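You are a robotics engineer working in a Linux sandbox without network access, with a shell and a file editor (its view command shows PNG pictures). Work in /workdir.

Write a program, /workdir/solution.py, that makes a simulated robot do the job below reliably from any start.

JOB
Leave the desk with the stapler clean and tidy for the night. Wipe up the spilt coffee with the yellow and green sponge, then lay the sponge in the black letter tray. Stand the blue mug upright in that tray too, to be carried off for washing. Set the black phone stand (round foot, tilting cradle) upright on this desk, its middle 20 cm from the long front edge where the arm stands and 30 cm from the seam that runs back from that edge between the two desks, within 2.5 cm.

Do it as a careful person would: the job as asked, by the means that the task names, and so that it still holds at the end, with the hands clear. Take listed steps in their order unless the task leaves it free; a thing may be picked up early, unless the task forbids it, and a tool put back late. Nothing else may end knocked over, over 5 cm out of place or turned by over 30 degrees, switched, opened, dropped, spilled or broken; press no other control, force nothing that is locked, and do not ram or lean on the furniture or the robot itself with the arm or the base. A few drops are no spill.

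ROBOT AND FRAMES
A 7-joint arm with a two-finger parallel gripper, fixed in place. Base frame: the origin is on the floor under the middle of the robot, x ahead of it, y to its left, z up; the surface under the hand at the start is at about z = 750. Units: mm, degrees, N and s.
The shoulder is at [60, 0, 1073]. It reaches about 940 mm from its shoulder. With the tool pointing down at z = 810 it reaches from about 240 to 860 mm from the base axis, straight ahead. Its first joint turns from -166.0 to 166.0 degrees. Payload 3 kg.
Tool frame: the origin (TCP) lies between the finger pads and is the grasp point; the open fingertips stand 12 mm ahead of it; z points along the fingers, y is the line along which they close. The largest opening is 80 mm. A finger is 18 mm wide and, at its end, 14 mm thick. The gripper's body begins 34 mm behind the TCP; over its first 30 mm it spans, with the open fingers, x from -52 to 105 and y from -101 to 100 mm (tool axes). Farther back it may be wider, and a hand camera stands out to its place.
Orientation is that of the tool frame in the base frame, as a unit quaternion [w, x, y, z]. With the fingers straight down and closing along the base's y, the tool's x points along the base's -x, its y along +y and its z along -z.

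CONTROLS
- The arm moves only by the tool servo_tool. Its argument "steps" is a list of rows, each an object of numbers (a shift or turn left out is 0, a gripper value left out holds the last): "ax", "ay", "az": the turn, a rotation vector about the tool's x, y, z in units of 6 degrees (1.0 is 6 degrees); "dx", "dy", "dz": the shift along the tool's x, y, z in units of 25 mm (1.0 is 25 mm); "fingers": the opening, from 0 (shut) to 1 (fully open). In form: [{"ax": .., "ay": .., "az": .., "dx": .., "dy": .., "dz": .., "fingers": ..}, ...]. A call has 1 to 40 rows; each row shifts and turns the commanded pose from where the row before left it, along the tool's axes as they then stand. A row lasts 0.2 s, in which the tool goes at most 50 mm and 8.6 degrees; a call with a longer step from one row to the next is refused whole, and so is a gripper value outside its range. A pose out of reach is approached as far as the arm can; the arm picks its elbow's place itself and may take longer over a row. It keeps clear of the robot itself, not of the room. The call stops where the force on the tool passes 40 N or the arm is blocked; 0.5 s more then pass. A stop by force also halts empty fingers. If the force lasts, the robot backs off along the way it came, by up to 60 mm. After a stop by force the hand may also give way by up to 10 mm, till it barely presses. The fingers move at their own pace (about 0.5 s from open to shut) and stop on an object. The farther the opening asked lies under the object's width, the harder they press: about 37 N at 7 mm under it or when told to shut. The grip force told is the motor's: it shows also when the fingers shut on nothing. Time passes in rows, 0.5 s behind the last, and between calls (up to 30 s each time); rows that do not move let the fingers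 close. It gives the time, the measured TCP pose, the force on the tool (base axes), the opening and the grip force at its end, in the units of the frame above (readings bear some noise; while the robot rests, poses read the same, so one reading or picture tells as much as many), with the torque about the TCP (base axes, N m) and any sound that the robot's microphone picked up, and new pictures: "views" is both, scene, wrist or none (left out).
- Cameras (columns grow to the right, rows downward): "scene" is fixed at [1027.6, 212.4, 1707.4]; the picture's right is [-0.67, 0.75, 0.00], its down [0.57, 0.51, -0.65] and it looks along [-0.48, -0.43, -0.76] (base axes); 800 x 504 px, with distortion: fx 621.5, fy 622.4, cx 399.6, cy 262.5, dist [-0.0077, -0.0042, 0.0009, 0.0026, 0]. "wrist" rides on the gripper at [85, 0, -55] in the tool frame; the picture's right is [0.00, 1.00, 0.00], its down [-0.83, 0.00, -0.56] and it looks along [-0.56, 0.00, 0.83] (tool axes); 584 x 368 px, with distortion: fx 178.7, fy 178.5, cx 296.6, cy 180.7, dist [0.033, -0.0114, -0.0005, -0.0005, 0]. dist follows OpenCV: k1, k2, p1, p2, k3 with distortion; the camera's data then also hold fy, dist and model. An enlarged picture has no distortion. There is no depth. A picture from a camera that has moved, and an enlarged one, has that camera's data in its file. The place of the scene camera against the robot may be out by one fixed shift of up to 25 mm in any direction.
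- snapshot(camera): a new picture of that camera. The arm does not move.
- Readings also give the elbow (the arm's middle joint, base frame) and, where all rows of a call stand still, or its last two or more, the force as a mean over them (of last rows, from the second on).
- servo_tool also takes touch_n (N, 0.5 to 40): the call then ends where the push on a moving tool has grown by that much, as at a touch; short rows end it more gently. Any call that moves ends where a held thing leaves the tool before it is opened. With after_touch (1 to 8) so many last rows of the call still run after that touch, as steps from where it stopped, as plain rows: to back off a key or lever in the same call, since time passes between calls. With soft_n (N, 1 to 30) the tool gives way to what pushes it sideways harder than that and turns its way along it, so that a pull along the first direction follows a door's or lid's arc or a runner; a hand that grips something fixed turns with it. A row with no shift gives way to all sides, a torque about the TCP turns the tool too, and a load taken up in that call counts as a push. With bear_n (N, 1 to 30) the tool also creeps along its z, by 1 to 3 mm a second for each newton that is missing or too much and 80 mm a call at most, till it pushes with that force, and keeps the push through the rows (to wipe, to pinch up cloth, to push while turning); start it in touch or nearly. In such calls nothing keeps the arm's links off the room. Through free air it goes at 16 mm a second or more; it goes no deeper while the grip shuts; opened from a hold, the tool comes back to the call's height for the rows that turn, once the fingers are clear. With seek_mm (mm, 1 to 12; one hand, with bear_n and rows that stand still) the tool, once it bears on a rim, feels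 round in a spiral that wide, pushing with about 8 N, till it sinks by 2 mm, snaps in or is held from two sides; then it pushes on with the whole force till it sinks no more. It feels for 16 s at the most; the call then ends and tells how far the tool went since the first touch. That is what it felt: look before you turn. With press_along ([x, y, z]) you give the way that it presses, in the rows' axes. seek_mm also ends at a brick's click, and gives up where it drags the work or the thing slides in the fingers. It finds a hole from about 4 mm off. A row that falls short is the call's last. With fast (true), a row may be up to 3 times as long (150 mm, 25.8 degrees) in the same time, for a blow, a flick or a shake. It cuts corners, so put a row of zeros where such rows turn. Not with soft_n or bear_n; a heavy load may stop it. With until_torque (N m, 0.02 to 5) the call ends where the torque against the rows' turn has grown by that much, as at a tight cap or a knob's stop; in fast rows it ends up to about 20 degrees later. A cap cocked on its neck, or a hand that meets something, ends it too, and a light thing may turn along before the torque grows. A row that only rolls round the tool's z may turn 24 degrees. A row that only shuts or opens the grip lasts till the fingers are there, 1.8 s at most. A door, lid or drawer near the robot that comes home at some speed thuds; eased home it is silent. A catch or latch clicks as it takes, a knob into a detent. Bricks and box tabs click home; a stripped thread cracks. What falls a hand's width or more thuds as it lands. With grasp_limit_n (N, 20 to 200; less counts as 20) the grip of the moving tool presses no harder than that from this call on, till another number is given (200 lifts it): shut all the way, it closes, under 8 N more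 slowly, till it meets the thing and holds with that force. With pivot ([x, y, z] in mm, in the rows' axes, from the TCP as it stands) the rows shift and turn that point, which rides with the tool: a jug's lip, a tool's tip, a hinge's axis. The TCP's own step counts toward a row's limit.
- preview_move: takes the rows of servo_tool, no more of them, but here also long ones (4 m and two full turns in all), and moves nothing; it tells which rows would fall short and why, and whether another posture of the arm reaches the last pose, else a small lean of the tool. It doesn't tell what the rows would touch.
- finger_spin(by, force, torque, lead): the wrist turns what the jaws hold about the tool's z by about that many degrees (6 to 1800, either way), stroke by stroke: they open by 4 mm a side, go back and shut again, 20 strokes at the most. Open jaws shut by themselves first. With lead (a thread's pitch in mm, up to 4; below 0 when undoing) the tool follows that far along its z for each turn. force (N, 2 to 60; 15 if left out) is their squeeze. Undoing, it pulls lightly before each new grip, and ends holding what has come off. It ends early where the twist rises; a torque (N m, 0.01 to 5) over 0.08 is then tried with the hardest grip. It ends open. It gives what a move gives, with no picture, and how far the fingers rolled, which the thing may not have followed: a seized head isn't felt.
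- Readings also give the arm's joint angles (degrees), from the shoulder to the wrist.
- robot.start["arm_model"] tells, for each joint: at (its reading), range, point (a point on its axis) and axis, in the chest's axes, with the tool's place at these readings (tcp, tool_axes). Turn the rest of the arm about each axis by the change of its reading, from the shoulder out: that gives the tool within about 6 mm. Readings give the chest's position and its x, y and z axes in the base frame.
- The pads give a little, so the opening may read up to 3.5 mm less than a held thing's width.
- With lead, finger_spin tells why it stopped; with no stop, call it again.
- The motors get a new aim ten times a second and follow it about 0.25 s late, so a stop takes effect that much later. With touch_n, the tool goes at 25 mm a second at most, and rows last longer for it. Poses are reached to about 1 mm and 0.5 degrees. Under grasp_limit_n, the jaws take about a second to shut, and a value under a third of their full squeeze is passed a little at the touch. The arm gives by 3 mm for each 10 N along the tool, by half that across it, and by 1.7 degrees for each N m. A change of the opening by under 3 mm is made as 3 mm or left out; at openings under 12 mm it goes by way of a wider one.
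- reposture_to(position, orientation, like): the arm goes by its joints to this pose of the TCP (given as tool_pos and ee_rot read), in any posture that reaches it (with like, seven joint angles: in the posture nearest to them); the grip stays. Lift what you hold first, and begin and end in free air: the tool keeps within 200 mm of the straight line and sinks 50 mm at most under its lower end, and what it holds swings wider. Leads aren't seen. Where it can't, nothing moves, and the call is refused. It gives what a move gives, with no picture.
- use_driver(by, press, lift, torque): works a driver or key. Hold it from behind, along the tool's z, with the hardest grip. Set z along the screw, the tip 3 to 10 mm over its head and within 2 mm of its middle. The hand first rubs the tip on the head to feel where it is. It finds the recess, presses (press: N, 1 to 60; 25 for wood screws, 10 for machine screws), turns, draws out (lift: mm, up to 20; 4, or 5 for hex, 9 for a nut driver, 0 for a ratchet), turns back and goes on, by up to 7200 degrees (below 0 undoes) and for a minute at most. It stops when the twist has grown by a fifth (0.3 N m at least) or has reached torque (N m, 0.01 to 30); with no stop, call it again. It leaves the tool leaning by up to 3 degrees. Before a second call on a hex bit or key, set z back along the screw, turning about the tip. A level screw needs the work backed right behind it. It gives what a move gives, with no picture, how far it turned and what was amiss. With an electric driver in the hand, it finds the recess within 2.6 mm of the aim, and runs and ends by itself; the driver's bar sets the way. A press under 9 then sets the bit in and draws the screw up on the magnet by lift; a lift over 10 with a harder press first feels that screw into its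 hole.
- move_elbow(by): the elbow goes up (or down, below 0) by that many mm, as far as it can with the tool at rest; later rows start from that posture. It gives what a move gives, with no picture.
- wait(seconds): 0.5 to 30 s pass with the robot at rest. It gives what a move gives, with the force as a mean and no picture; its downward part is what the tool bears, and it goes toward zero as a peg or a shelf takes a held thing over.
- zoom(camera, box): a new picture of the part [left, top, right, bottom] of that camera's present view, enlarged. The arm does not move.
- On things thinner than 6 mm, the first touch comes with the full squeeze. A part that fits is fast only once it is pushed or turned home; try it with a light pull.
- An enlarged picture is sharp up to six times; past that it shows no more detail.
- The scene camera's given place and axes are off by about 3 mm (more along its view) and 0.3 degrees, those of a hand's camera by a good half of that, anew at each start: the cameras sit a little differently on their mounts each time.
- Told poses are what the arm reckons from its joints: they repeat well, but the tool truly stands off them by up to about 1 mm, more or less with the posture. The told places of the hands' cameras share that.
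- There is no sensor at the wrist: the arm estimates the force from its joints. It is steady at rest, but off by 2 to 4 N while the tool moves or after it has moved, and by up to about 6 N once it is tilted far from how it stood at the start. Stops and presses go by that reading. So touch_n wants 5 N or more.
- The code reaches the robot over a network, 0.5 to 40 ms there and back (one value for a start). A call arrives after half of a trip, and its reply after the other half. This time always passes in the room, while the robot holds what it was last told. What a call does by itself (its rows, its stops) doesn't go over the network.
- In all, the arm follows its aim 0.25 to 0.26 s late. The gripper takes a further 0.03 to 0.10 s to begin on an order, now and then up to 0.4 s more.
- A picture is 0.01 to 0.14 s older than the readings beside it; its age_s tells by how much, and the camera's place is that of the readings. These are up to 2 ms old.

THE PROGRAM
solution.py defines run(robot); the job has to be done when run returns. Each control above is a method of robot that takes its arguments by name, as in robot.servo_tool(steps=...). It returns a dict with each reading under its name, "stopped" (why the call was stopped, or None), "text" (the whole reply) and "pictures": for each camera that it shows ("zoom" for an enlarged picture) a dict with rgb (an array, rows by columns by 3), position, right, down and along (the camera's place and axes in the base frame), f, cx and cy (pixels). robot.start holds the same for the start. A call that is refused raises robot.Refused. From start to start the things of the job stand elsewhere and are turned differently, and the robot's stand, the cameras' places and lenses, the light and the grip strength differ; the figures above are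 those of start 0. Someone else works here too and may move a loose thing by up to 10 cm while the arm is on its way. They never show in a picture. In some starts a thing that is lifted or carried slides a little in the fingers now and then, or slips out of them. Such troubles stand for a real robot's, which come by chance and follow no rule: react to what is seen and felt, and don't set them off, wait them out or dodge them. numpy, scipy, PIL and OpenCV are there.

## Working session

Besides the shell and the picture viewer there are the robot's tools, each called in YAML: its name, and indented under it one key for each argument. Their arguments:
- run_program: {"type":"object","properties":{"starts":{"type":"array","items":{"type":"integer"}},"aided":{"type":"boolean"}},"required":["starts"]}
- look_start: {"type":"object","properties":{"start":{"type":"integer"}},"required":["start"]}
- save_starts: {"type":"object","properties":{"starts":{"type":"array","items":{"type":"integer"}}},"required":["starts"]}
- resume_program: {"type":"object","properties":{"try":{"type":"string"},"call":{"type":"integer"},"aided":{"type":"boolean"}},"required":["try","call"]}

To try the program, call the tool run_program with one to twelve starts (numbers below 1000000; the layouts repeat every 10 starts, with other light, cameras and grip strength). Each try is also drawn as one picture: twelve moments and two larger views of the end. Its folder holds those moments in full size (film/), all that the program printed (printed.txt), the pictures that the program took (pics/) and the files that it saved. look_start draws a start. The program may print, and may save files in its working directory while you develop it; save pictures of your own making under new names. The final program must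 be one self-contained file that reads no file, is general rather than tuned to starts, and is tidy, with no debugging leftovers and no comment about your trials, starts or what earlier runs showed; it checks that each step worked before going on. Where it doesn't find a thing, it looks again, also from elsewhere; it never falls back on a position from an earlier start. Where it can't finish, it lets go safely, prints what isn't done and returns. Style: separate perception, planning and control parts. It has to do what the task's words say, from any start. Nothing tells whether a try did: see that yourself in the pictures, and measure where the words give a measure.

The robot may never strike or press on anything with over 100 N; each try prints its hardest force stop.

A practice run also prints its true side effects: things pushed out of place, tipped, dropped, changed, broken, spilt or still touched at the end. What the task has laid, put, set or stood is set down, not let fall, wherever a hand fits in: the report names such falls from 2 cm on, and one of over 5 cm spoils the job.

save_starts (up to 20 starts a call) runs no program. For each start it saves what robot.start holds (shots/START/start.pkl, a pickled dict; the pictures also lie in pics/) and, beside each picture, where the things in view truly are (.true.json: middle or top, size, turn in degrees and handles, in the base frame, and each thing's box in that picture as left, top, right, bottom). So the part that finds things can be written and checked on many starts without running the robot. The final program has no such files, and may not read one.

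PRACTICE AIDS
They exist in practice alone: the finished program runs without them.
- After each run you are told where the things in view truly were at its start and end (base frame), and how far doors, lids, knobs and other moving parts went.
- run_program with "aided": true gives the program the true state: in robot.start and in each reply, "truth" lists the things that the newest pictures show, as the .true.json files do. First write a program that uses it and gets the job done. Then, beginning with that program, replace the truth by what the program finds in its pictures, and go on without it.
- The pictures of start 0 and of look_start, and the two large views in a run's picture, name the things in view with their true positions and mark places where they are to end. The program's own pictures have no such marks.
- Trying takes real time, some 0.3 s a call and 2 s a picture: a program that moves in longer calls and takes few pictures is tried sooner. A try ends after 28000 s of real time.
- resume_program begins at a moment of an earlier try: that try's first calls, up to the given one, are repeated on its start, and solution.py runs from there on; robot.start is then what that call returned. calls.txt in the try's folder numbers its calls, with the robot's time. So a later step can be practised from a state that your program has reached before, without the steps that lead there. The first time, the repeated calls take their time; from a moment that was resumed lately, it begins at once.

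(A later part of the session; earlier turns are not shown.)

View /workdir/dev/m_scene0.png

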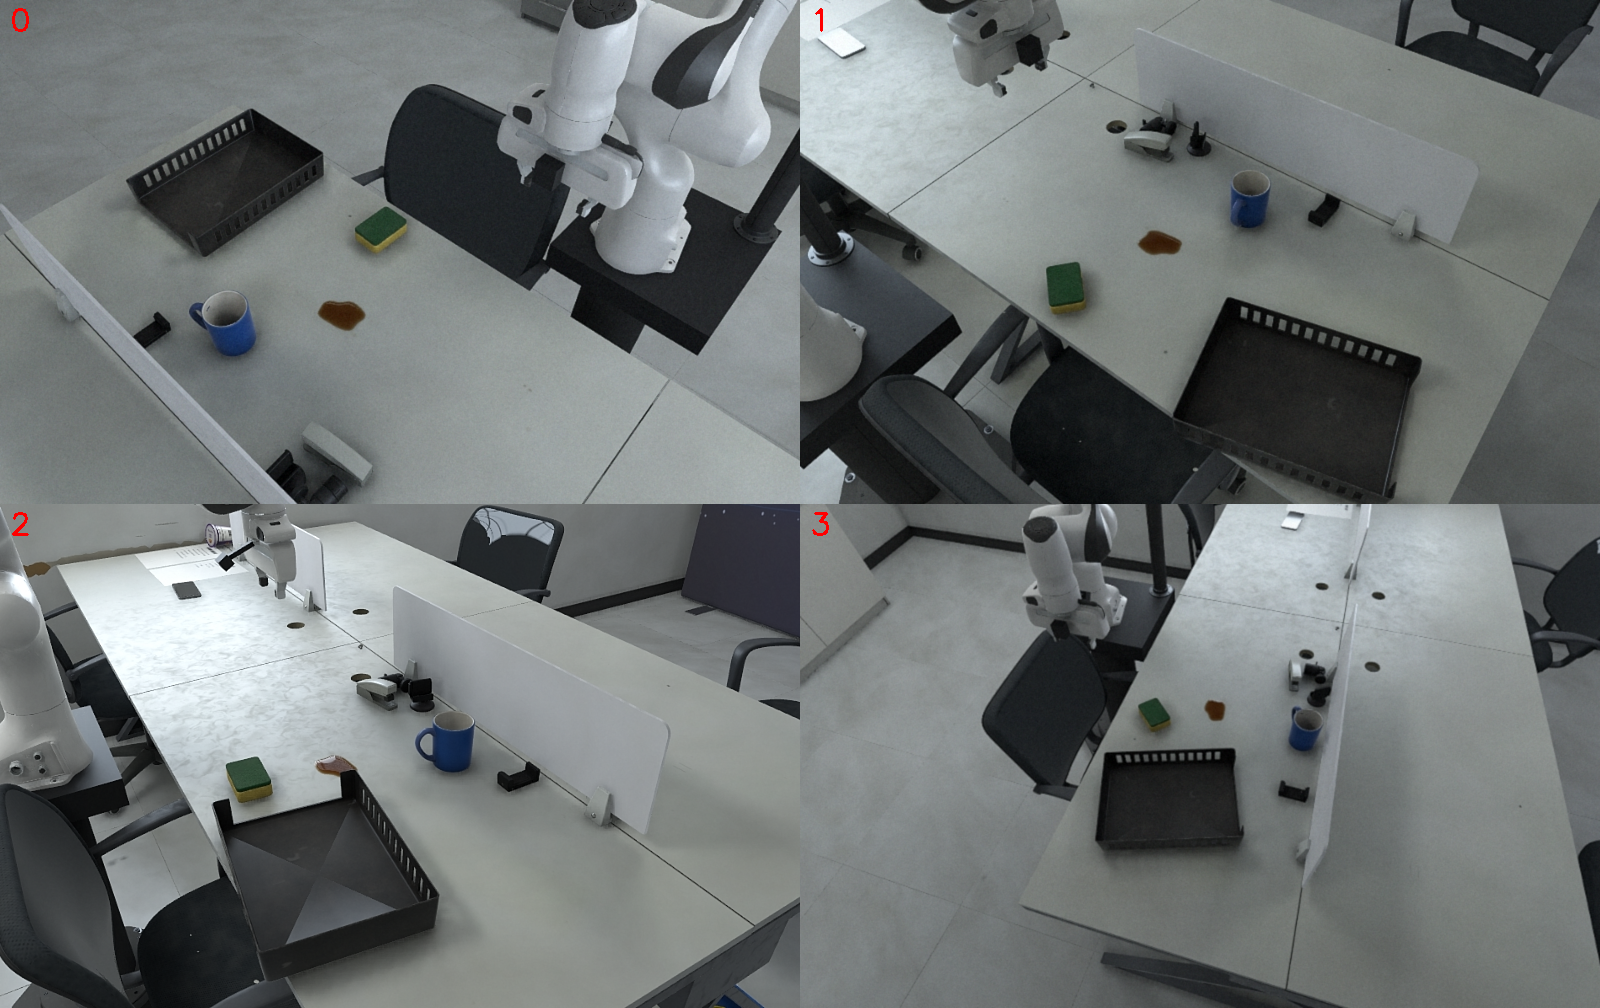

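View /workdir/dev/m_scene1.png

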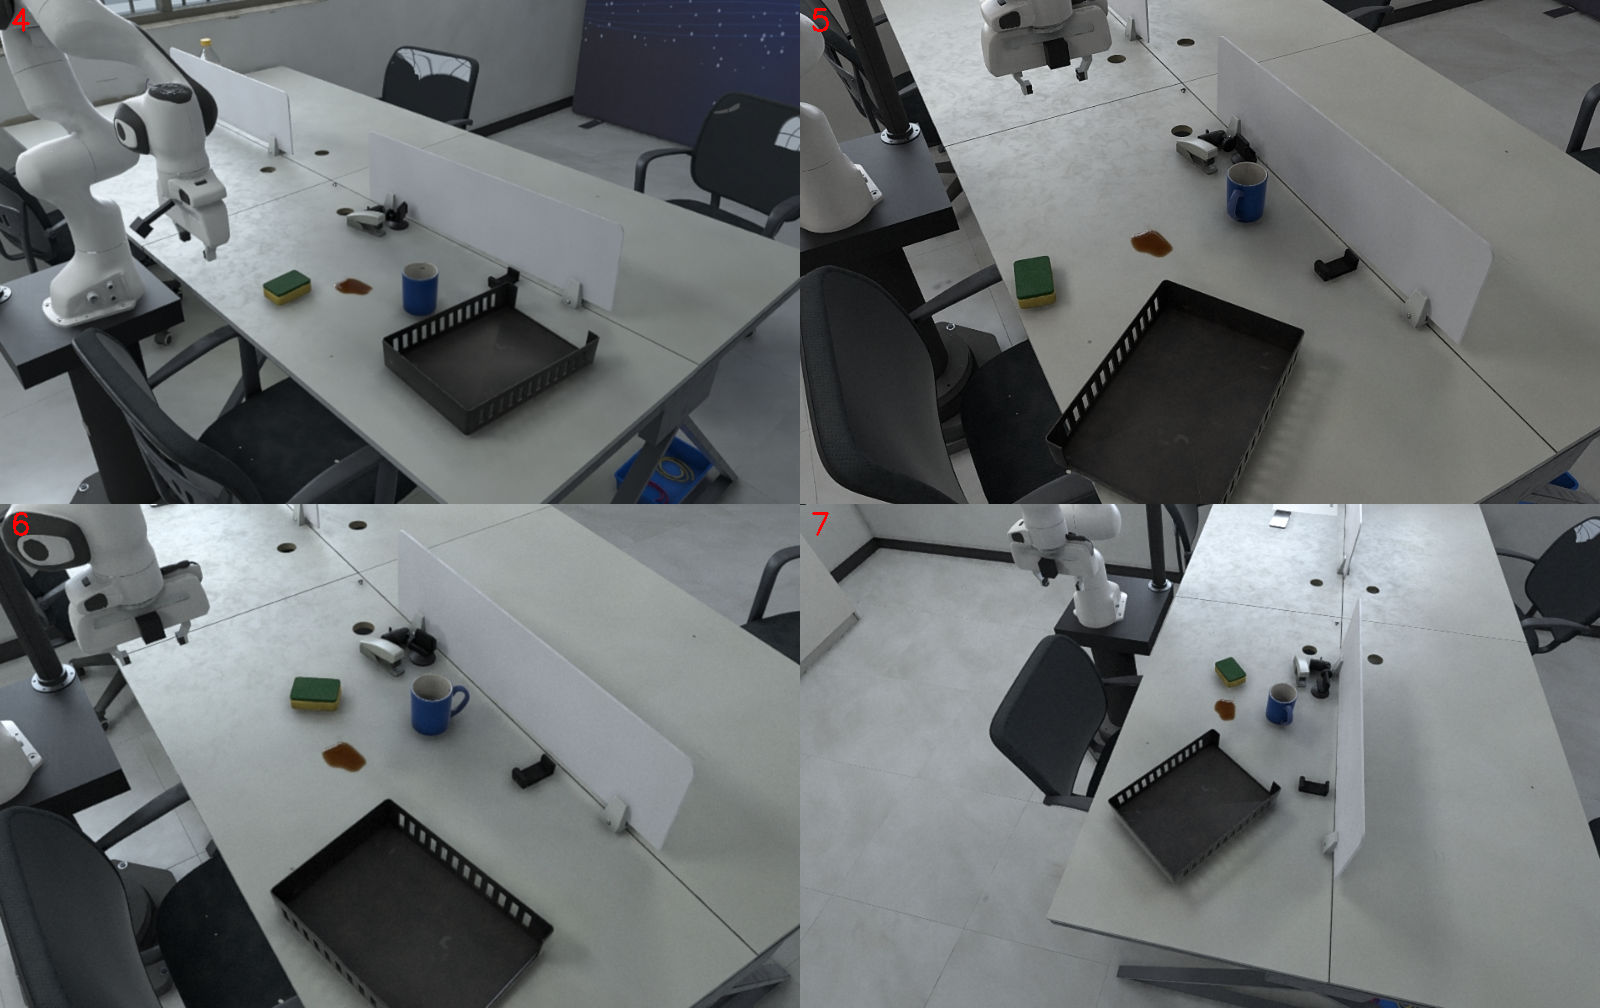

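View /workdir/dev/m_scene2.png

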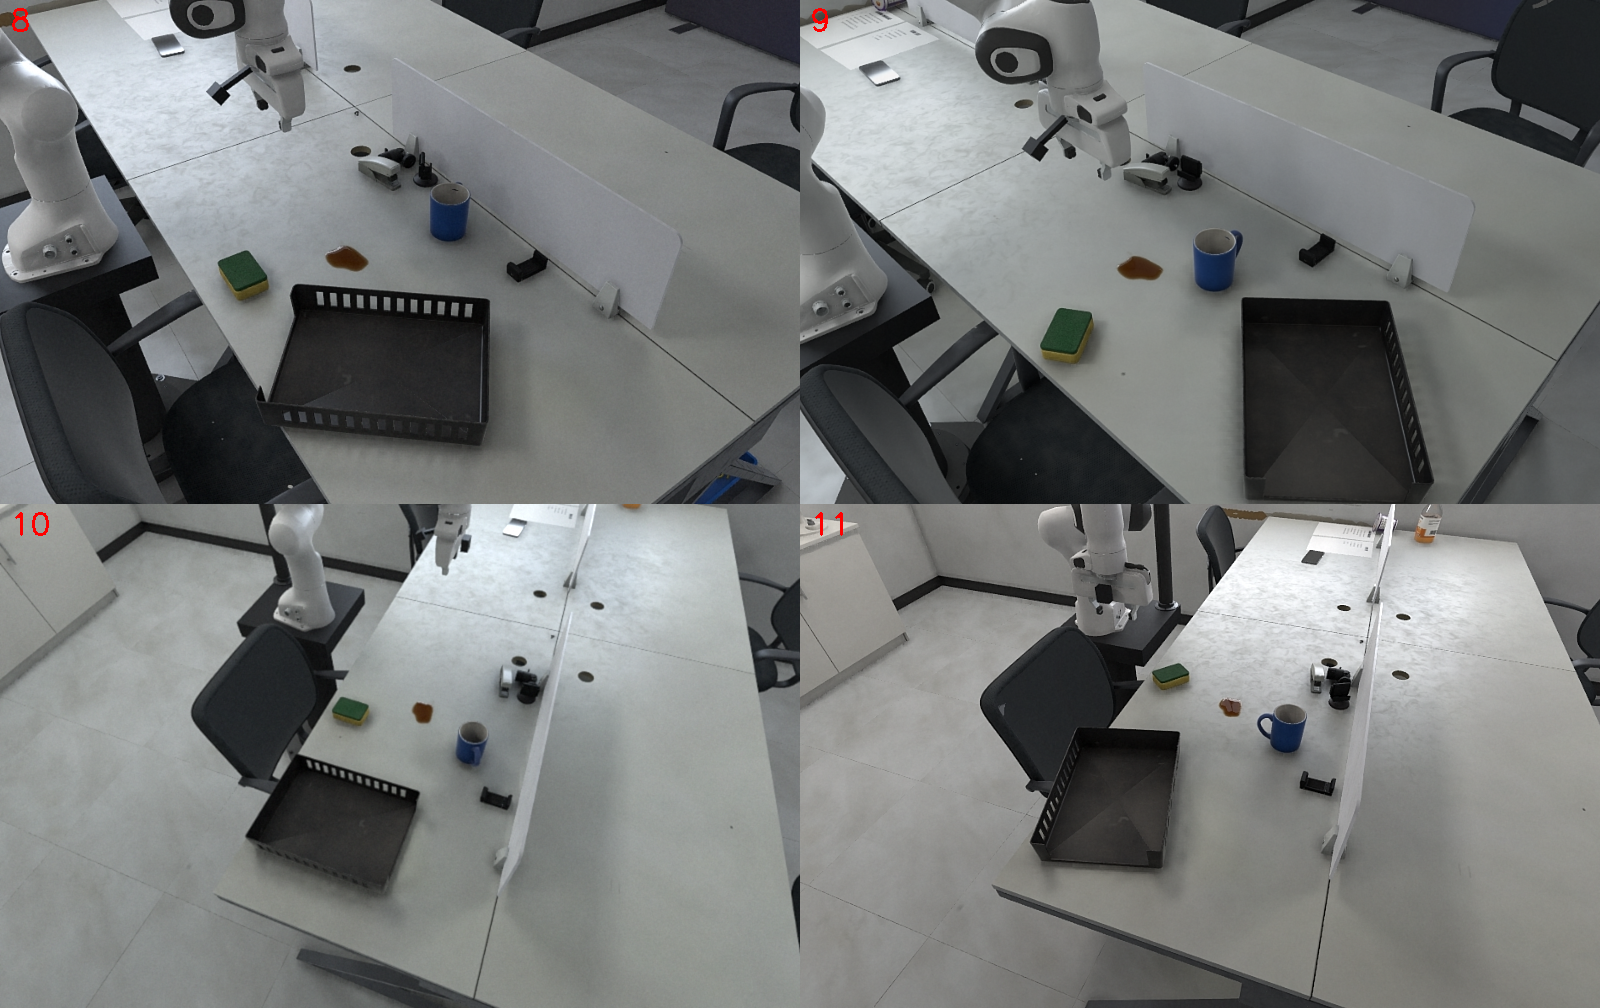

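```bash
cd /workdir; cat > dev/base.py <<'E'
import numpy as np, cv2, pickle, os, sys, time
from scipy.spatial.transform import Rotation as Rot
np.set_printoptions(precision=2, suppress=True, linewidth=160)

def quat_R(q): return Rot.from_quat([q[1],q[2],q[3],q[0]]).as_matrix()
def R_quat(R):
    x,y,z,w=Rot.from_matrix(R).as_quat(); return [float(w),float(x),float(y),float(z)]
def Rz(d): return Rot.from_euler('z',d,degrees=True).as_matrix()
def Ry(d): return Rot.from_euler('y',d,degrees=True).as_matrix()
def Rx(d): return Rot.from_euler('x',d,degrees=True).as_matrix()
DOWN=np.diag([-1.,1,-1])
def rows_between(p0,R0,p1,R1,mm=40,deg=8):
    rv=Rot.from_matrix(R0.T@R1).as_rotvec()
    n=max(1,int(np.ceil(max(np.linalg.norm(p1-p0)/mm,np.degrees(np.linalg.norm(rv))/deg))))
    rows=[]
    for i in range(n):
        R=R0@Rot.from_rotvec(rv*i/n).as_matrix()
        d=R.T@(p1-p0)/n/25; a=np.degrees(rv)/n/6
        rows.append(dict(dx=float(d[0]),dy=float(d[1]),dz=float(d[2]),ax=float(a[0]),ay=float(a[1]),az=float(a[2])))
    return rows
class A:
    def __init__(s,robot):
        s.r=robot; s.last=robot.start; s.shots=[]
    @property
    def p(s): return np.array(s.last['tool_pos'],float)
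    @property
    def R(s): return quat_R(s.last['ee_rot'])
    def go(s,p,R=None,mm=40,fingers=None,**kw):
        R=s.R if R is None else R
        rows=rows_between(s.p,s.R,np.array(p,float),R,mm)
        if fingers is not None: rows[0]['fingers']=fingers
        for i in range(0,len(rows),40):
            s.last=s.r.servo_tool(steps=rows[i:i+40],**kw)
            if s.last['stopped']: break
        print('go',np.round(p,1),'err',s.p-p,'ang %.2f'%np.degrees(Rot.from_matrix(s.R.T@R).magnitude()),s.last['stopped'],'F',s.last['wrist_force'],'q',s.last['joint angles'],'t',s.last['clock'])
        return s.last
    def grip(s,f,**kw):
        s.last=s.r.servo_tool(steps=[dict(fingers=f)],**kw)
        print('grip',f,s.last['width'],s.last['finger_force'],s.last['wrist_force'],s.last['stopped'])
    def snap(s,cam,tag=''):
        r=s.r.snapshot(camera=cam); p=r['pictures'][cam]; p=dict(p,tag=tag,cam=cam,tool=(s.p,s.R)); s.shots.append(p); return p
    def zoom(s,cam,box,tag=''):
        r=s.r.zoom(camera=cam,box=[int(round(b)) for b in box]); p=r['pictures']['zoom']; p=dict(p,tag=tag,cam='zoom'+cam,box=box,tool=(s.p,s.R)); s.shots.append(p); return p
    def zoom_at(s,pic,P,k,tag=''):
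        h,w=pic['rgb'].shape[:2]; c=project(pic,P)
        bw,bh=w/k,h/k
        x=np.clip(c[0]-bw/2,0,w-bw); y=np.clip(c[1]-bh/2,0,h-bh)
        return s.zoom(pic['cam'],[x,y,x+bw,y+bh],tag)
    def save(s,name='shots.pkl'):
        pickle.dump(s.shots,open(name,'wb'))
def project(c,P):
    d=np.asarray(P,float)-c['position']
    z=d@c['along']; x=d@c['right']/z; y=d@c['down']/z
    k=c.get('dist')
    if k is not None:
        r2=x*x+y*y; g=1+k[0]*r2+k[1]*r2*r2+k[4]*r2**3
        x,y=x*g+2*k[2]*x*y+k[3]*(r2+2*x*x), y*g+k[2]*(r2+2*y*y)+2*k[3]*x*y
    return np.stack([c['f']*x+c['cx'],c.get('fy',c['f'])*y+c['cy']],-1)
def rays(c,px):
    px=np.asarray(px,float); x=(px[...,0]-c['cx'])/c['f']; y=(px[...,1]-c['cy'])/c.get('fy',c['f'])
    k=c.get('dist')
    if k is not None:
        x0,y0=x,y
        for _ in range(12):
            r2=x*x+y*y; g=1+k[0]*r2+k[1]*r2*r2+k[4]*r2**3
            x,y=(x0-2*k[2]*x*y-k[3]*(r2+2*x*x))/g,(y0-k[2]*(r2+2*y*y)-2*k[3]*x*y)/g
    return x[...,None]*c['right']+y[...,None]*c['down']+c['along']
def onplane(c,px,z):
    d=rays(c,px); return c['position']+d*((z-c['position'][2])/d[...,2])[...,None]
E
cat > dev/e1.py <<'E'
def run(robot):
    print(os.getcwd(), sys.version, os.listdir('.'), os.path.exists('/workdir/dev'))
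    a=A(robot)
    S=np.array([809,-201,780.])
    sc=a.snap('scene')
    z=a.zoom_at(sc,S,6,'stand')
    print({k:(v.shape if k=='rgb' else v) for k,v in z.items()})
    a.go([520,-300,1000],DOWN)
    for yaw in [0,-30,-75,-120,60]:
        a.go([520,-350,960],Rz(yaw)@DOWN)
        sc=a.snap('scene')
        a.zoom_at(sc,a.p+[0,0,70],3,'hand%d'%yaw)
    for P,yaw,tilt in [([700,-200,930],0,0),([680,-290,920],40,0),([690,-110,920],-40,0),([760,-200,1050],0,0)]:
        a.go([600,-250,1050],Rz(yaw)@DOWN)
        a.go(P,Rz(yaw)@DOWN)
        w=a.snap('wrist')
        z=a.zoom_at(w,S,5,'stand')
    print({k:(v.shape if k=='rgb' else v) for k,v in z.items()})
    print(a.last['text'])
    print(robot.preview_move(steps=[dict(dx=-20)]))
    a.save()
E
cat dev/base.py dev/e1.py > solution.py
```

```text
(no output)
```

run_program:
  starts: [2]
  aided: true

```text
start 2: the program ran to its end; ended at 25 s after 35 calls; force stops 0; side effects: sponge was laid on the spill, not wiped over it; picture: runs/003_start2/film.png
truly, at the start (base frame, mm): sponge middle [363.0, -295.0, 766.0]; letter tray top [368.0, -584.0, 754.0], turned 172.0 degrees; mug middle [716.0, -421.0, 797.0], turned 165.0 degrees; phone stand middle [809.0, -201.0, 760.0], turned -14.0 degrees; front right desk top [540.0, -400.0, 750.0], turned -90.0 degrees; stapler arm middle [736.0, -126.0, 792.0], turned to 0.0 degrees (shut 0.0, open 7.0); staple magazine middle [736.0, -123.0, 771.0], turned to -0.0 degrees (shut 0.0, open 6.0); stapler middle [736.0, -124.0, 763.0], turned -81.0 degrees; ball head thumb screw middle [796.0, -61.0, 768.0], turned to 0.0 degrees (shut 0.0, open 180.0); camera ball head middle [793.0, -89.0, 767.0], turned -90.0 degrees; ball head camera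 plate middle [817.0, -108.0, 767.0], turned to -0.0 degrees (shut 0.0, open 120.0); phone stand cradle middle [808.0, -196.0, 787.0], turned to 0.0 degrees (shut 0.0, open 50.0)
truly, at the end (base frame, mm): sponge middle [363.0, -295.0, 766.0]; letter tray top [368.0, -584.0, 754.0], turned 172.0 degrees; mug middle [716.0, -421.0, 797.0], turned 165.0 degrees; phone stand middle [809.0, -201.0, 760.0], turned -14.0 degrees; phone stand cradle middle [808.0, -196.0, 787.0], turned to 0.0 degrees (shut 0.0, open 50.0); stapler arm middle [736.0, -126.0, 792.0], turned to 0.0 degrees (shut 0.0, open 7.0); staple magazine middle [736.0, -123.0, 771.0], turned to -0.0 degrees (shut 0.0, open 6.0); ball head camera plate middle [817.0, -108.0, 767.0], turned to -0.0 degrees (shut 0.0, open 120.0); camera ball head middle [793.0, -89.0, 767.0], turned -90.0 degrees; stapler middle [736.0, -124.0, 763.0], turned -81.0 degrees; ball head thumb screw middle [796.0, -61.0, 768.0], turned to 0.0 degrees (shut 0.0, open 180.0)
truly, parts that move: stapler arm turns from 0 (shut) to 7 (open) degrees: 0 at the start, 0 to 0 on the way, 0 at the end; staple magazine turns from 0 (shut) to 6 (open) degrees: -0 at the start, -0 to -0 on the way, -0 at the end; ball head thumb screw turns from 0 (shut) to 180 (open) degrees: 0 at the start, 0 to 0 on the way, 0 at the end; ball head camera plate turns from 0 (shut) to 120 (open) degrees: -0 at the start, -0 to -0 on the way, -0 at the end; phone stand cradle turns from 0 (shut) to 50 (open) degrees: 0 at the start, 0 to 0 on the way, 0 at the end; clamp jaw slides from 0 (shut) to 32 (open) mm: -0 at the start, -0 to -0 on the way, -0 at the end
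idth: 80.0
finger_force: 0.2
joint angles: [26.2, 70.0, -89.9, 67.6, 71.3, 97.1, -42.0]
elbow: [363.0, 56.9, 1181.0]
joints allow a turn about the tool's z of: [160.0, -170.0]
chest position: [-0.1, -0.2, 1073.0]
chest axes: [[1.0, 0.0, 0.0], [0.0, 1.0, 0.0], [0.0, 0.0, 1.0]]
{'stopped': None, 'text': 'would fall short: row 1 (row 1: the arm is stretched; short by 443.0 mm and 0.0 degrees; no clear posture reaches the last pose from here)', 'would fall short': 'row 1 (row 1: the arm is stretched; short by 443.0 mm and 0.0 degrees; no clear posture reaches the last pose from here)', 'truth': [{'name': 'sponge', 'centre': [363.0, -295.0, 766.0], 'corners': [[397.0, -253.0, 753.0], [338.0, -247.0, 753.0], [329.0, -337.0, 767.0], [388.0, -343.0, 753.0]], 'top_z': 782.0}, {'name': 'letter tray', 'top': [368.0, -584.0, 754.0], 'size': [240.0, 330.0], 'yaw': 172.0}, {'name': 'mug', 'centre': [716.0, -421.0, 797.0], 'size': [116.0, 78.0, 95.0], 'yaw': 165.0, 'tilt': 0, 'foot_top_z': [750.0, 845.0], 'handles': [[664.0, -407.0, 805.0]]}, {'name': 'phone stand', 'centre': [809.0, -201.0, 760.0], 'size': [57.0, 57.0, 21.0], 'yaw': -14.0, 'tilt': 0, 'foot_top_z': [750.0, 771.0]}, {'name': 'phone stand cradle', 'centre': [808.0, -196.0, 787.0], 'handles': [[811.0, -192.0, 808.0]], 'moves': 'turns', 'axis': [-0.97, 0.24, 0.0], 'pivot': [809.0, -201.0, 770.0], 'now': 0.0, 'shut_open': [0.0, 50.0]}, {'name': 'stapler arm', 'centre': [736.0, -126.0, 792.0], 'handles': [[742.0, -160.0, 800.0]], 'moves': 'turns', 'axis': [0.99, 0.16, 0.0], 'pivot': [728.0, -78.0, 770.0], 'now': 0.0, 'shut_open': [0.0, 7.0]}, {'name': 'staple magazine', 'centre': [736.0, -123.0, 771.0], 'moves': 'turns', 'axis': [0.99, 0.16, 0.0], 'pivot': [728.0, -78.0, 770.0], 'now': -0.0, 'shut_open': [0.0, 6.0]}, {'name':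 'ball head camera plate', 'centre': [817.0, -108.0, 767.0], 'moves': 'turns', 'axis': [0.0, 0.0, 1.0], 'pivot': [817.0, -89.0, 767.0], 'now': -0.0, 'shut_open': [0.0, 120.0]}, {'name': 'camera ball head', 'centre': [793.0, -89.0, 767.0], 'size': [35.0, 63.0, 35.0], 'yaw': -90.0, 'tilt': 0, 'foot_top_z': [750.0, 785.0]}, {'name': 'stapler', 'centre': [736.0, -124.0, 763.0], 'size': [117.0, 32.0, 26.0], 'yaw': -81.0, 'tilt': 0, 'foot_top_z': [750.0, 776.0]}, {'name': 'ball head thumb screw', 'centre': [796.0, -61.0, 768.0], 'handles': [[796.0, -59.0, 768.0]], 'moves': 'turns', 'axis': [0.0, -1.0, 0.0], 'pivot': [796.0, -69.0, 768.0], 'now': 0.0, 'shut_open': [0.0, 180.0]}], 'pictures': {}}
```

```bash
cd /workdir; ls runs/003_start2 runs/003_start2/pics | head -70; head -c 4500 runs/003_start2/printed.txt; head -5 runs/003_start2/calls.txt
```

```text
runs/003_start2:
calls.txt
film
film.png
pics
printed.txt
shots.pkl
solution.py

runs/003_start2/pics:
000_scene.json
000_scene.png
000_wrist.json
000_wrist.png
001_scene.json
001_scene.png
002_zoom.json
002_zoom.png
005_scene.json
005_scene.png
006_zoom.json
006_zoom.png
008_scene.json
008_scene.png
009_zoom.json
009_zoom.png
011_scene.json
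011_scene.png
012_zoom.json
012_zoom.png
014_scene.json
014_scene.png
015_zoom.json
015_zoom.png
017_scene.json
017_scene.png
018_zoom.json
018_zoom.png
021_wrist.json
021_wrist.png
022_zoom.json
022_zoom.png
025_wrist.json
025_wrist.png
026_zoom.json
026_zoom.png
030_wrist.json
030_wrist.png
031_zoom.json
031_zoom.png
035_wrist.json
035_wrist.png
036_zoom.json
036_zoom.png
/workdir/runs/003_start2 3.13.15 (main, Aug  5 2026, 12:25:43) [GCC 15.3.0] ['.link', 'solution.py', 'printed.txt', 'pics'] True
{'position': array([   75.9, -1297. ,  1479.8]), 'right': array([ 0.86, -0.52,  0.  ]), 'down': array([-0.29, -0.47, -0.83]), 'along': array([ 0.43,  0.71, -0.55]), 'f': 3964.2, 'cx': 238.5, 'cy': 634.5, 'age_s': 0.034, 'rgb': (506, 800, 3), 'tag': 'stand', 'cam': 'zoomscene', 'box': [np.float64(359.50839231704157), np.float64(157.01562410561024), np.float64(492.8417256503749), np.float64(241.01562410561024)], 'tool': (array([ 558.3,    9.2, 1011.8]), array([[-1.,  0.,  0.],
       [ 0.,  1.,  0.],
       [ 0.,  0., -1.]]))}
go [ 520 -300 1000] err [ 0.4 -0.7 -0.1] ang 0.23 None F [-0.4, 1.4, -2.8] q [-15.8, 5.3, -17.6, 123.2, 2.2, 51.9, -34.8] t 2.2
go [ 520 -350  960] err [-0.2 -0.1  0.4] ang 0.16 None F [0.0, 1.9, 0.6] q [-19.2, 13.4, -18.7, 119.3, 5.8, 48.3, -41.2] t 3.1
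go [ 520 -350  960] err [-0.3  0.1 -0.4] ang 0.41 None F [0.4, 2.1, -1.2] q [-15.9, 13.6, -21.9, 119.4, 6.3, 48.1, -11.5] t 4.5
go [ 520 -350  960] err [-0.6  0.3  0.1] ang 0.42 None F [0.2, 0.7, -1.5] q [-11.3, 13.9, -26.8, 119.7, 8.2, 47.8, 31.9] t 6.3
go [ 520 -350  960] err [0.5 0.3 0.7] ang 0.15 None F [-1.7, 1.5, 1.0] q [-6.4, 14.8, -31.9, 119.2, 10.5, 48.7, 75.6] t 8.0
go [ 520 -350  960] err [-0.5 -0.3 -0.2] ang 99.96 None F [-1.7, 1.2, 1.4] q [32.2, 87.5, -100.3, 113.2, 84.0, 98.4, 118.5] t 11.7
go [ 600 -250 1050] err [ -80.9 -100.9  -90.1] ang 159.27 None F [-0.9, 1.1, -1.7] q [30.2, 95.9, -104.8, 113.1, 90.1, 105.9, 118.6] t 12.5
go [ 700 -200  930] err [-179.5 -149.1   30.8] ang 159.27 None F [-1.3, 1.6, -1.6] q [30.5, 95.8, -104.9, 113.1, 90.0, 105.9, 118.8] t 13.9
go [ 600 -250 1050] err [-80.  -99.8 -89.7] ang 119.27 None F [-0.6, 2.2, -1.4] q [30.4, 95.9, -104.8, 113.1, 90.0, 105.9, 118.8] t 14.7
go [ 680 -290  920] err [-160.   -59.8   40.3] ang 119.27 None F [-0.8, 2.2, -1.4] q [30.4, 95.9, -104.8, 113.1, 90.0, 105.9, 118.8] t 15.4
go [ 600 -250 1050] err [ 0.7 -0.1 -0.2] ang 0.51 None F [0.0, 0.2, -1.9] q [42.4, 70.9, -100.9, 104.0, 68.5, 95.7, -24.7] t 20.2
go [ 690 -110  920] err [0.7 0.  0.2] ang 0.18 None F [-1.6, 1.0, -0.8] q [51.4, 79.8, -89.5, 100.4, 80.0, 87.6, -8.7] t 21.9
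go [ 600 -250 1050] err [ 0.3 -0.3 -0.1] ang 0.53 None F [1.7, 0.8, -2.9] q [43.2, 68.0, -99.5, 104.8, 66.5, 93.1, -64.3] t 23.7
go [ 760 -200 1050] err [-0.9 -1.5 -0.5] ang 0.68 None F [-0.2, -0.8, -0.4] q [26.2, 70.0, -89.9, 67.6, 71.3, 97.1, -42.0] t 25.3
{'position': array([ 672.7, -200.3, 1104. ]), 'right': array([ 0.01,  1.  , -0.01]), 'down': array([ 0.83, -0.01,  0.56]), 'along': array([ 0.56, -0.01, -0.83]), 'f': 902.7, 'cx': 284.8, 'cy': 368.0, 'age_s': 0.044, 'rgb': (372, 584, 3), 'tag': 'stand', 'cam': 'zoomwrist', 'box': [np.float64(239.51157279164696), np.float64(107.53095522752567), np.float64(356.31157279164694), np.float64(181.13095522752565)], 'tool': (array([ 759.1, -201.5, 1049.5]), array([[-1.  ,  0.01,  0.  ],
       [ 0.01,  1.  , -0.01],
       [-0.  , -0.01, -1.  ]]))}
clock: 25.3
tool_pos: [759.1, -201.5, 1049.5]
ee_rot: [0.001, 0.005, 1.0, -0.003]
wrist_force: [-0.2, -0.8, -0.4]
ft_torque: [0.04, -0.26, -0.07]
width: 80.0
finger_force: 0.2
joint angles: [26.2, 70.0, -89.9, 67.6, 71.3, 97.1, -42.0]
elbow: [363.0, 56.9, 1181.0]
joints allow a turn about the tool's z of: [160.0, -170.0]
chest position: [-0.1, -0.2, 1073.0]
chest axes: [[1.0, 0.0, 0.0], [0.0, 1.0, 0.0], [0.0, 0.0, 1.0]]
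{'stopped': None, 'text': 'would fall short: row 1 (row 1: the arm is stretched; short by 443.0 mm and 0.0 degrees; no clear posture reaches the last pose from here)', 'would fall short': 'row 1 (row 1: the arm is stretched; short by 443.0 mm and 0.0 degrees; no clear posture reaches the last pose from here)', 'truth': [{'name': 'sponge', 'centre': [363.0, -295.0, 766.0], 'corners': [[397.0, -253.0, 753.0], [338.0, -247.0, 753.0], [329.0, -337.0, 767.0], [388.0, -343.0, 753.0]], 'top_z': 782.0}, {'name': 'letter tray', 'top': [368.0, -584.0, 754.0], 'size': [240.0, 330.0], 'yaw': 172.0}, {'name': 'mug', 'centre': [716.0, -421.0, 797.0], 'size': [116.0, 78.0, 95.0], 'yaw': 165.0, 'tilt': 0, 'foot_top_z': [750.0, 845.0], 'handles': [[664.0, -407.0, 805.0]]}, {'name': 'phone stand', 'centre': [809.0, -201.0, 760.0], 'size': [57.0, 57.0, 21.0], 'yaw': -14.0, 'tilt': 0, 'foot_top_z': [750.0, 771.0]}, {'name': 'phone stand cradle', 'centre': [808.0, -196.0, 787.0], 'handles': [[811.0, -192.0, 808.0]], 'moves': 'turns', 'axi1 0.0 s snapshot
2 0.1 s zoom
3 2.2 s servo_tool
4 3.1 s servo_tool
5 3.1 s snapshot
```

```bash
cd /workdir; cat > dev/tile.py <<'E'
import sys, cv2, numpy as np
out=sys.argv[1]; cols=int(sys.argv[2]); W=int(sys.argv[3]); fs=sys.argv[4:]
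ims=[]
for f in fs:
    g=1.0
    if ':' in f: f,g=f.split(':'); g=float(g)
    im=cv2.imread(f); im=cv2.resize(im,(W,int(W*0.63)),interpolation=cv2.INTER_AREA if im.shape[1]>W else cv2.INTER_CUBIC)
    im=(255*(im/255.)**g).astype(np.uint8)
    cv2.putText(im,f.split('/')[-1][:-4],(5,15),0,0.5,(0,0,255),1); ims.append(im)
while len(ims)%cols: ims.append(np.zeros_like(ims[0]))
cv2.imwrite(out,np.vstack([np.hstack(ims[i:i+cols]) for i in range(0,len(ims),cols)]))
E
P=runs/003_start2/pics; python3 dev/tile.py dev/t.png 2 800 $P/002_zoom.png:0.55 $P/031_zoom.png:0.55 $P/036_zoom.png:0.55 $P/030_wrist.png; python3 dev/tile.py dev/t2.png 2 700 $P/006_zoom.png $P/009_zoom.png $P/012_zoom.png $P/015_zoom.png
```

```text
(no output)
```

View /workdir/dev/t.png

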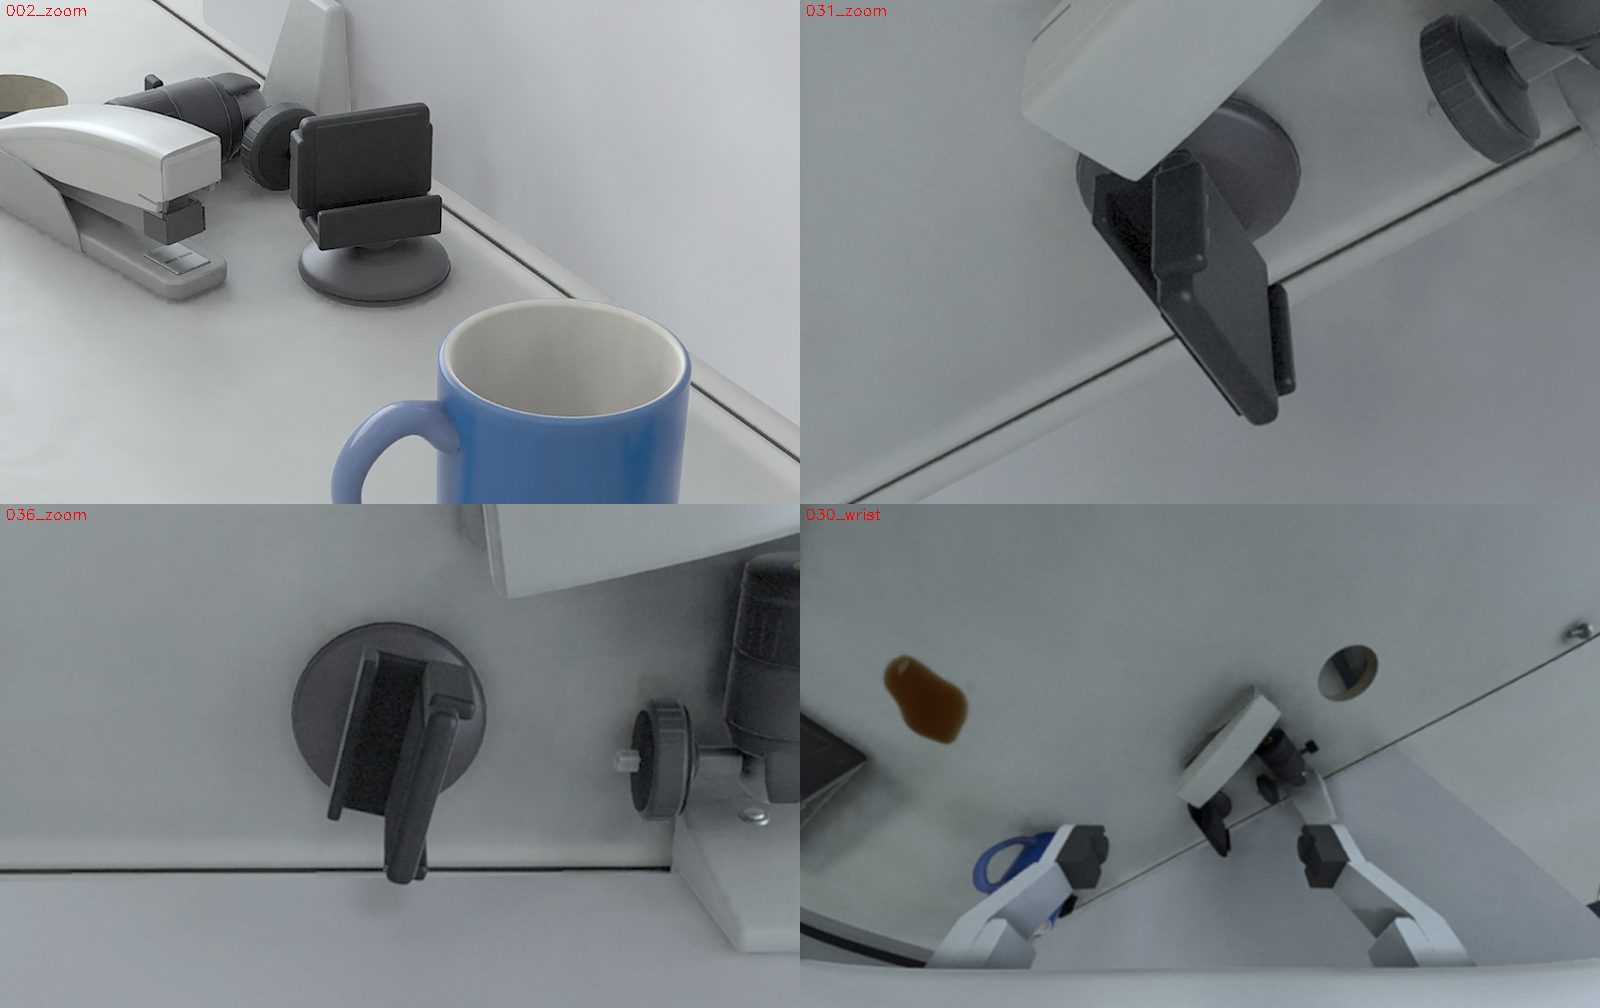

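View /workdir/dev/t2.png

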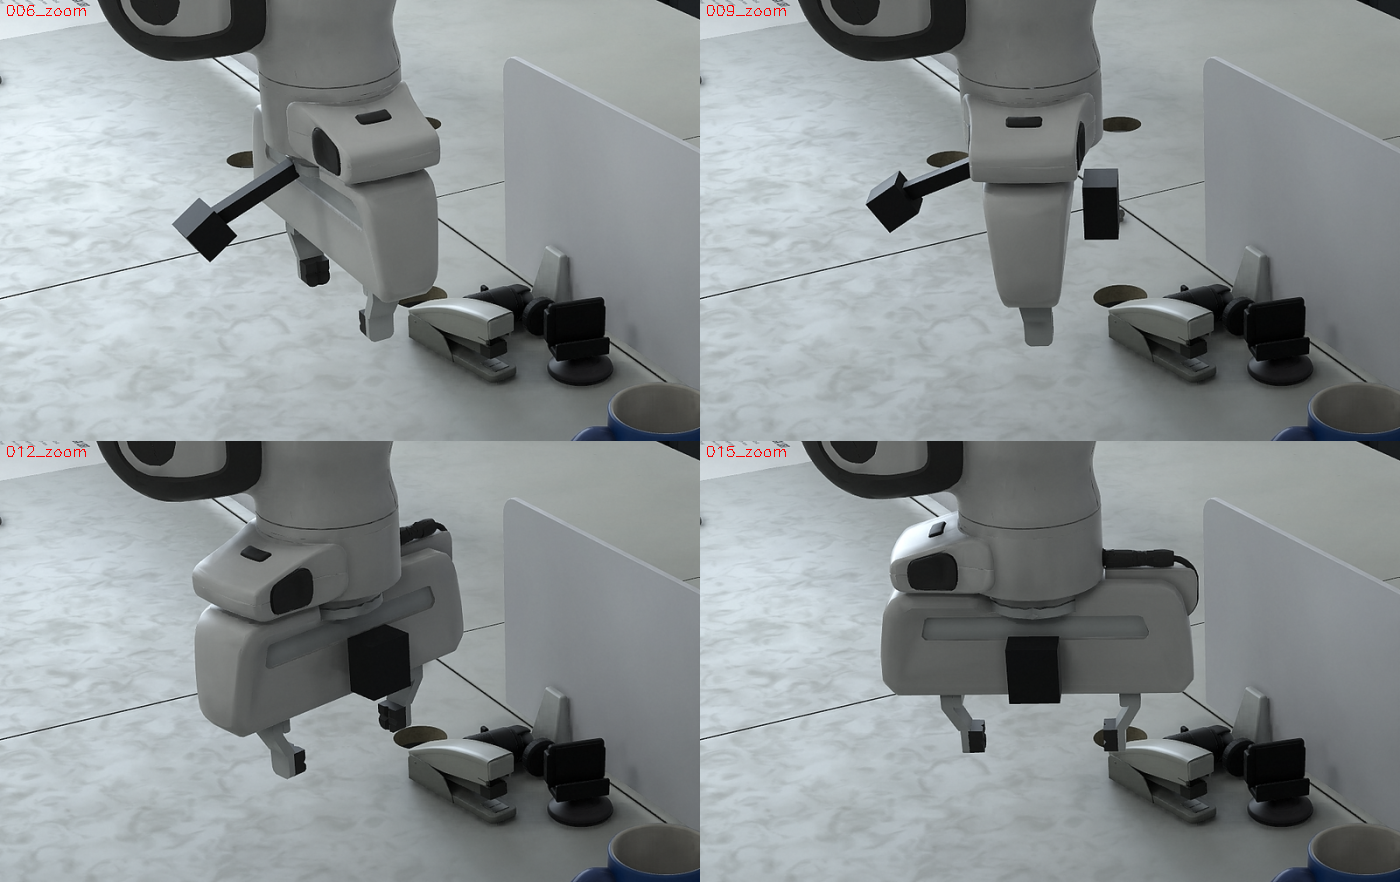

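```bash
cd /workdir; cat > dev/viz.py <<'E'
from base import *
import itertools
def box_edges(lo,hi):
    c=np.array(list(itertools.product(*zip(lo,hi))),float)
    return [(c[i],c[j]) for i in range(8) for j in range(i) if bin(i^j).count('1')==1]
def xf(edges,R,p): return [(R@a+p,R@b+p) for a,b in edges]
def circle(c,r,z,n=48):
    t=np.linspace(0,2*np.pi,n+1); P=np.c_[c[0]+r*np.cos(t),c[1]+r*np.sin(t),np.full(n+1,z)]
    return list(zip(P[:-1],P[1:]))
def show(pic,g=1.0,s=1):
    im=(255*(pic['rgb'][:,:,::-1]/255.)**g).astype(np.uint8)
    return cv2.resize(im,None,fx=s,fy=s,interpolation=cv2.INTER_CUBIC) if s!=1 else im.copy()
def draw(im,pic,edges,col=(0,0,255),s=1):
    for a,b in edges:
        P=np.linspace(a,b,6)
        if ((P-pic['position'])@pic['along']).min()<5: continue
        q=(project(pic,P)+0.5)*s-0.5
        if np.abs(q).max()>2e4: continue
        cv2.polylines(im,[np.round(q*16).astype(np.int32)],False,col,1,cv2.LINE_AA,4)
    return im
def tile(ims,cols,path,W=None):
    if W: ims=[cv2.resize(i,(W,int(W*i.shape[0]/i.shape[1])),interpolation=cv2.INTER_AREA) for i in ims]
    h=max(i.shape[0] for i in ims); w=max(i.shape[1] for i in ims)
    ims=[cv2.copyMakeBorder(i,0,h-i.shape[0],0,w-i.shape[1],0) for i in ims]
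    while len(ims)%cols: ims.append(np.zeros_like(ims[0]))
    cv2.imwrite(path,np.vstack([np.hstack(ims[i:i+cols]) for i in range(0,len(ims),cols)]))
def triang(obs):
    A=np.zeros((3,3)); b=np.zeros(3)
    for c,px in obs:
        d=rays(c,np.array(px,float)); d/=np.linalg.norm(d); M=np.eye(3)-np.outer(d,d); A+=M; b+=M@c['position']
    return np.linalg.solve(A,b)
E
cat > dev/h1.py <<'E'
from viz import *
from scipy.optimize import least_squares
S=pickle.load(open('../runs/003_start2/shots.pkl','rb'))
H=[s for s in S if s['tag'].startswith('hand')][:4]
k=800/700
# finger tip centres as read in the tiled picture
obs=[(0,(381*k,337*k),(0,-48,12)),(1,(339*k,343*k),(0,-48,12)),(3,(273*k,310*k),(0,47,12)),(3,(412*k,310*k),(0,-47,12))]
obs=[(0,(381*k,337*k),(0,-54,12)),(1,(339*k,345*k),(0,-54,12)),(3,(273*k,311*k),(-9,-47,12)),(3,(412*k,310*k),(-9,47,12))]
def res(sh):
    r=[]
    for i,px,P in obs:
        p,R=H[i]['tool']; r+=list(project(dict(H[i],position=H[i]['position']+sh),R@np.array(P)+p)-px)
    return np.r_[r,sh*0.1]
o=least_squares(res,np.zeros(3)); print(o.x,o.fun)
cam=np.array([[-0.83,0,-0.56],[0,1,0],[0.56,0,-0.83]]).T
ims=[]
for h in H:
    h=dict(h,position=h['position']+o.x); p,R=h['tool']
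    im=show(h,0.6)
    draw(im,h,xf(box_edges([-20,-101,-64],[20,101,-34]),R,p))
    draw(im,h,xf(box_edges([-31,-103,-100],[31,101,-64]),R,p),(0,128,255))
    draw(im,h,xf(box_edges([-52,-17,-85],[-31,17,-34]),R,p),(0,255,0))
    draw(im,h,xf(xf(box_edges([-12,-12,0],[12,12,24]),cam,np.array([85,0,-55])),R,p),(0,255,0))
    for s in(-1,1): draw(im,h,xf(box_edges([-9,s*40,-8],[9,s*54,12]),R,p),(255,0,0))
    ims.append(im[80:430,150:650])
tile([cv2.resize(i,None,fx=1.5,fy=1.5) for i in ims],2,'t.png')
E
cd dev; python3 h1.py
```

```text
[  2.08 -14.83 -16.19] [-0.8   0.64 -1.21 -1.76  0.3   0.82  1.83  0.46  0.21 -1.48 -1.62]
```

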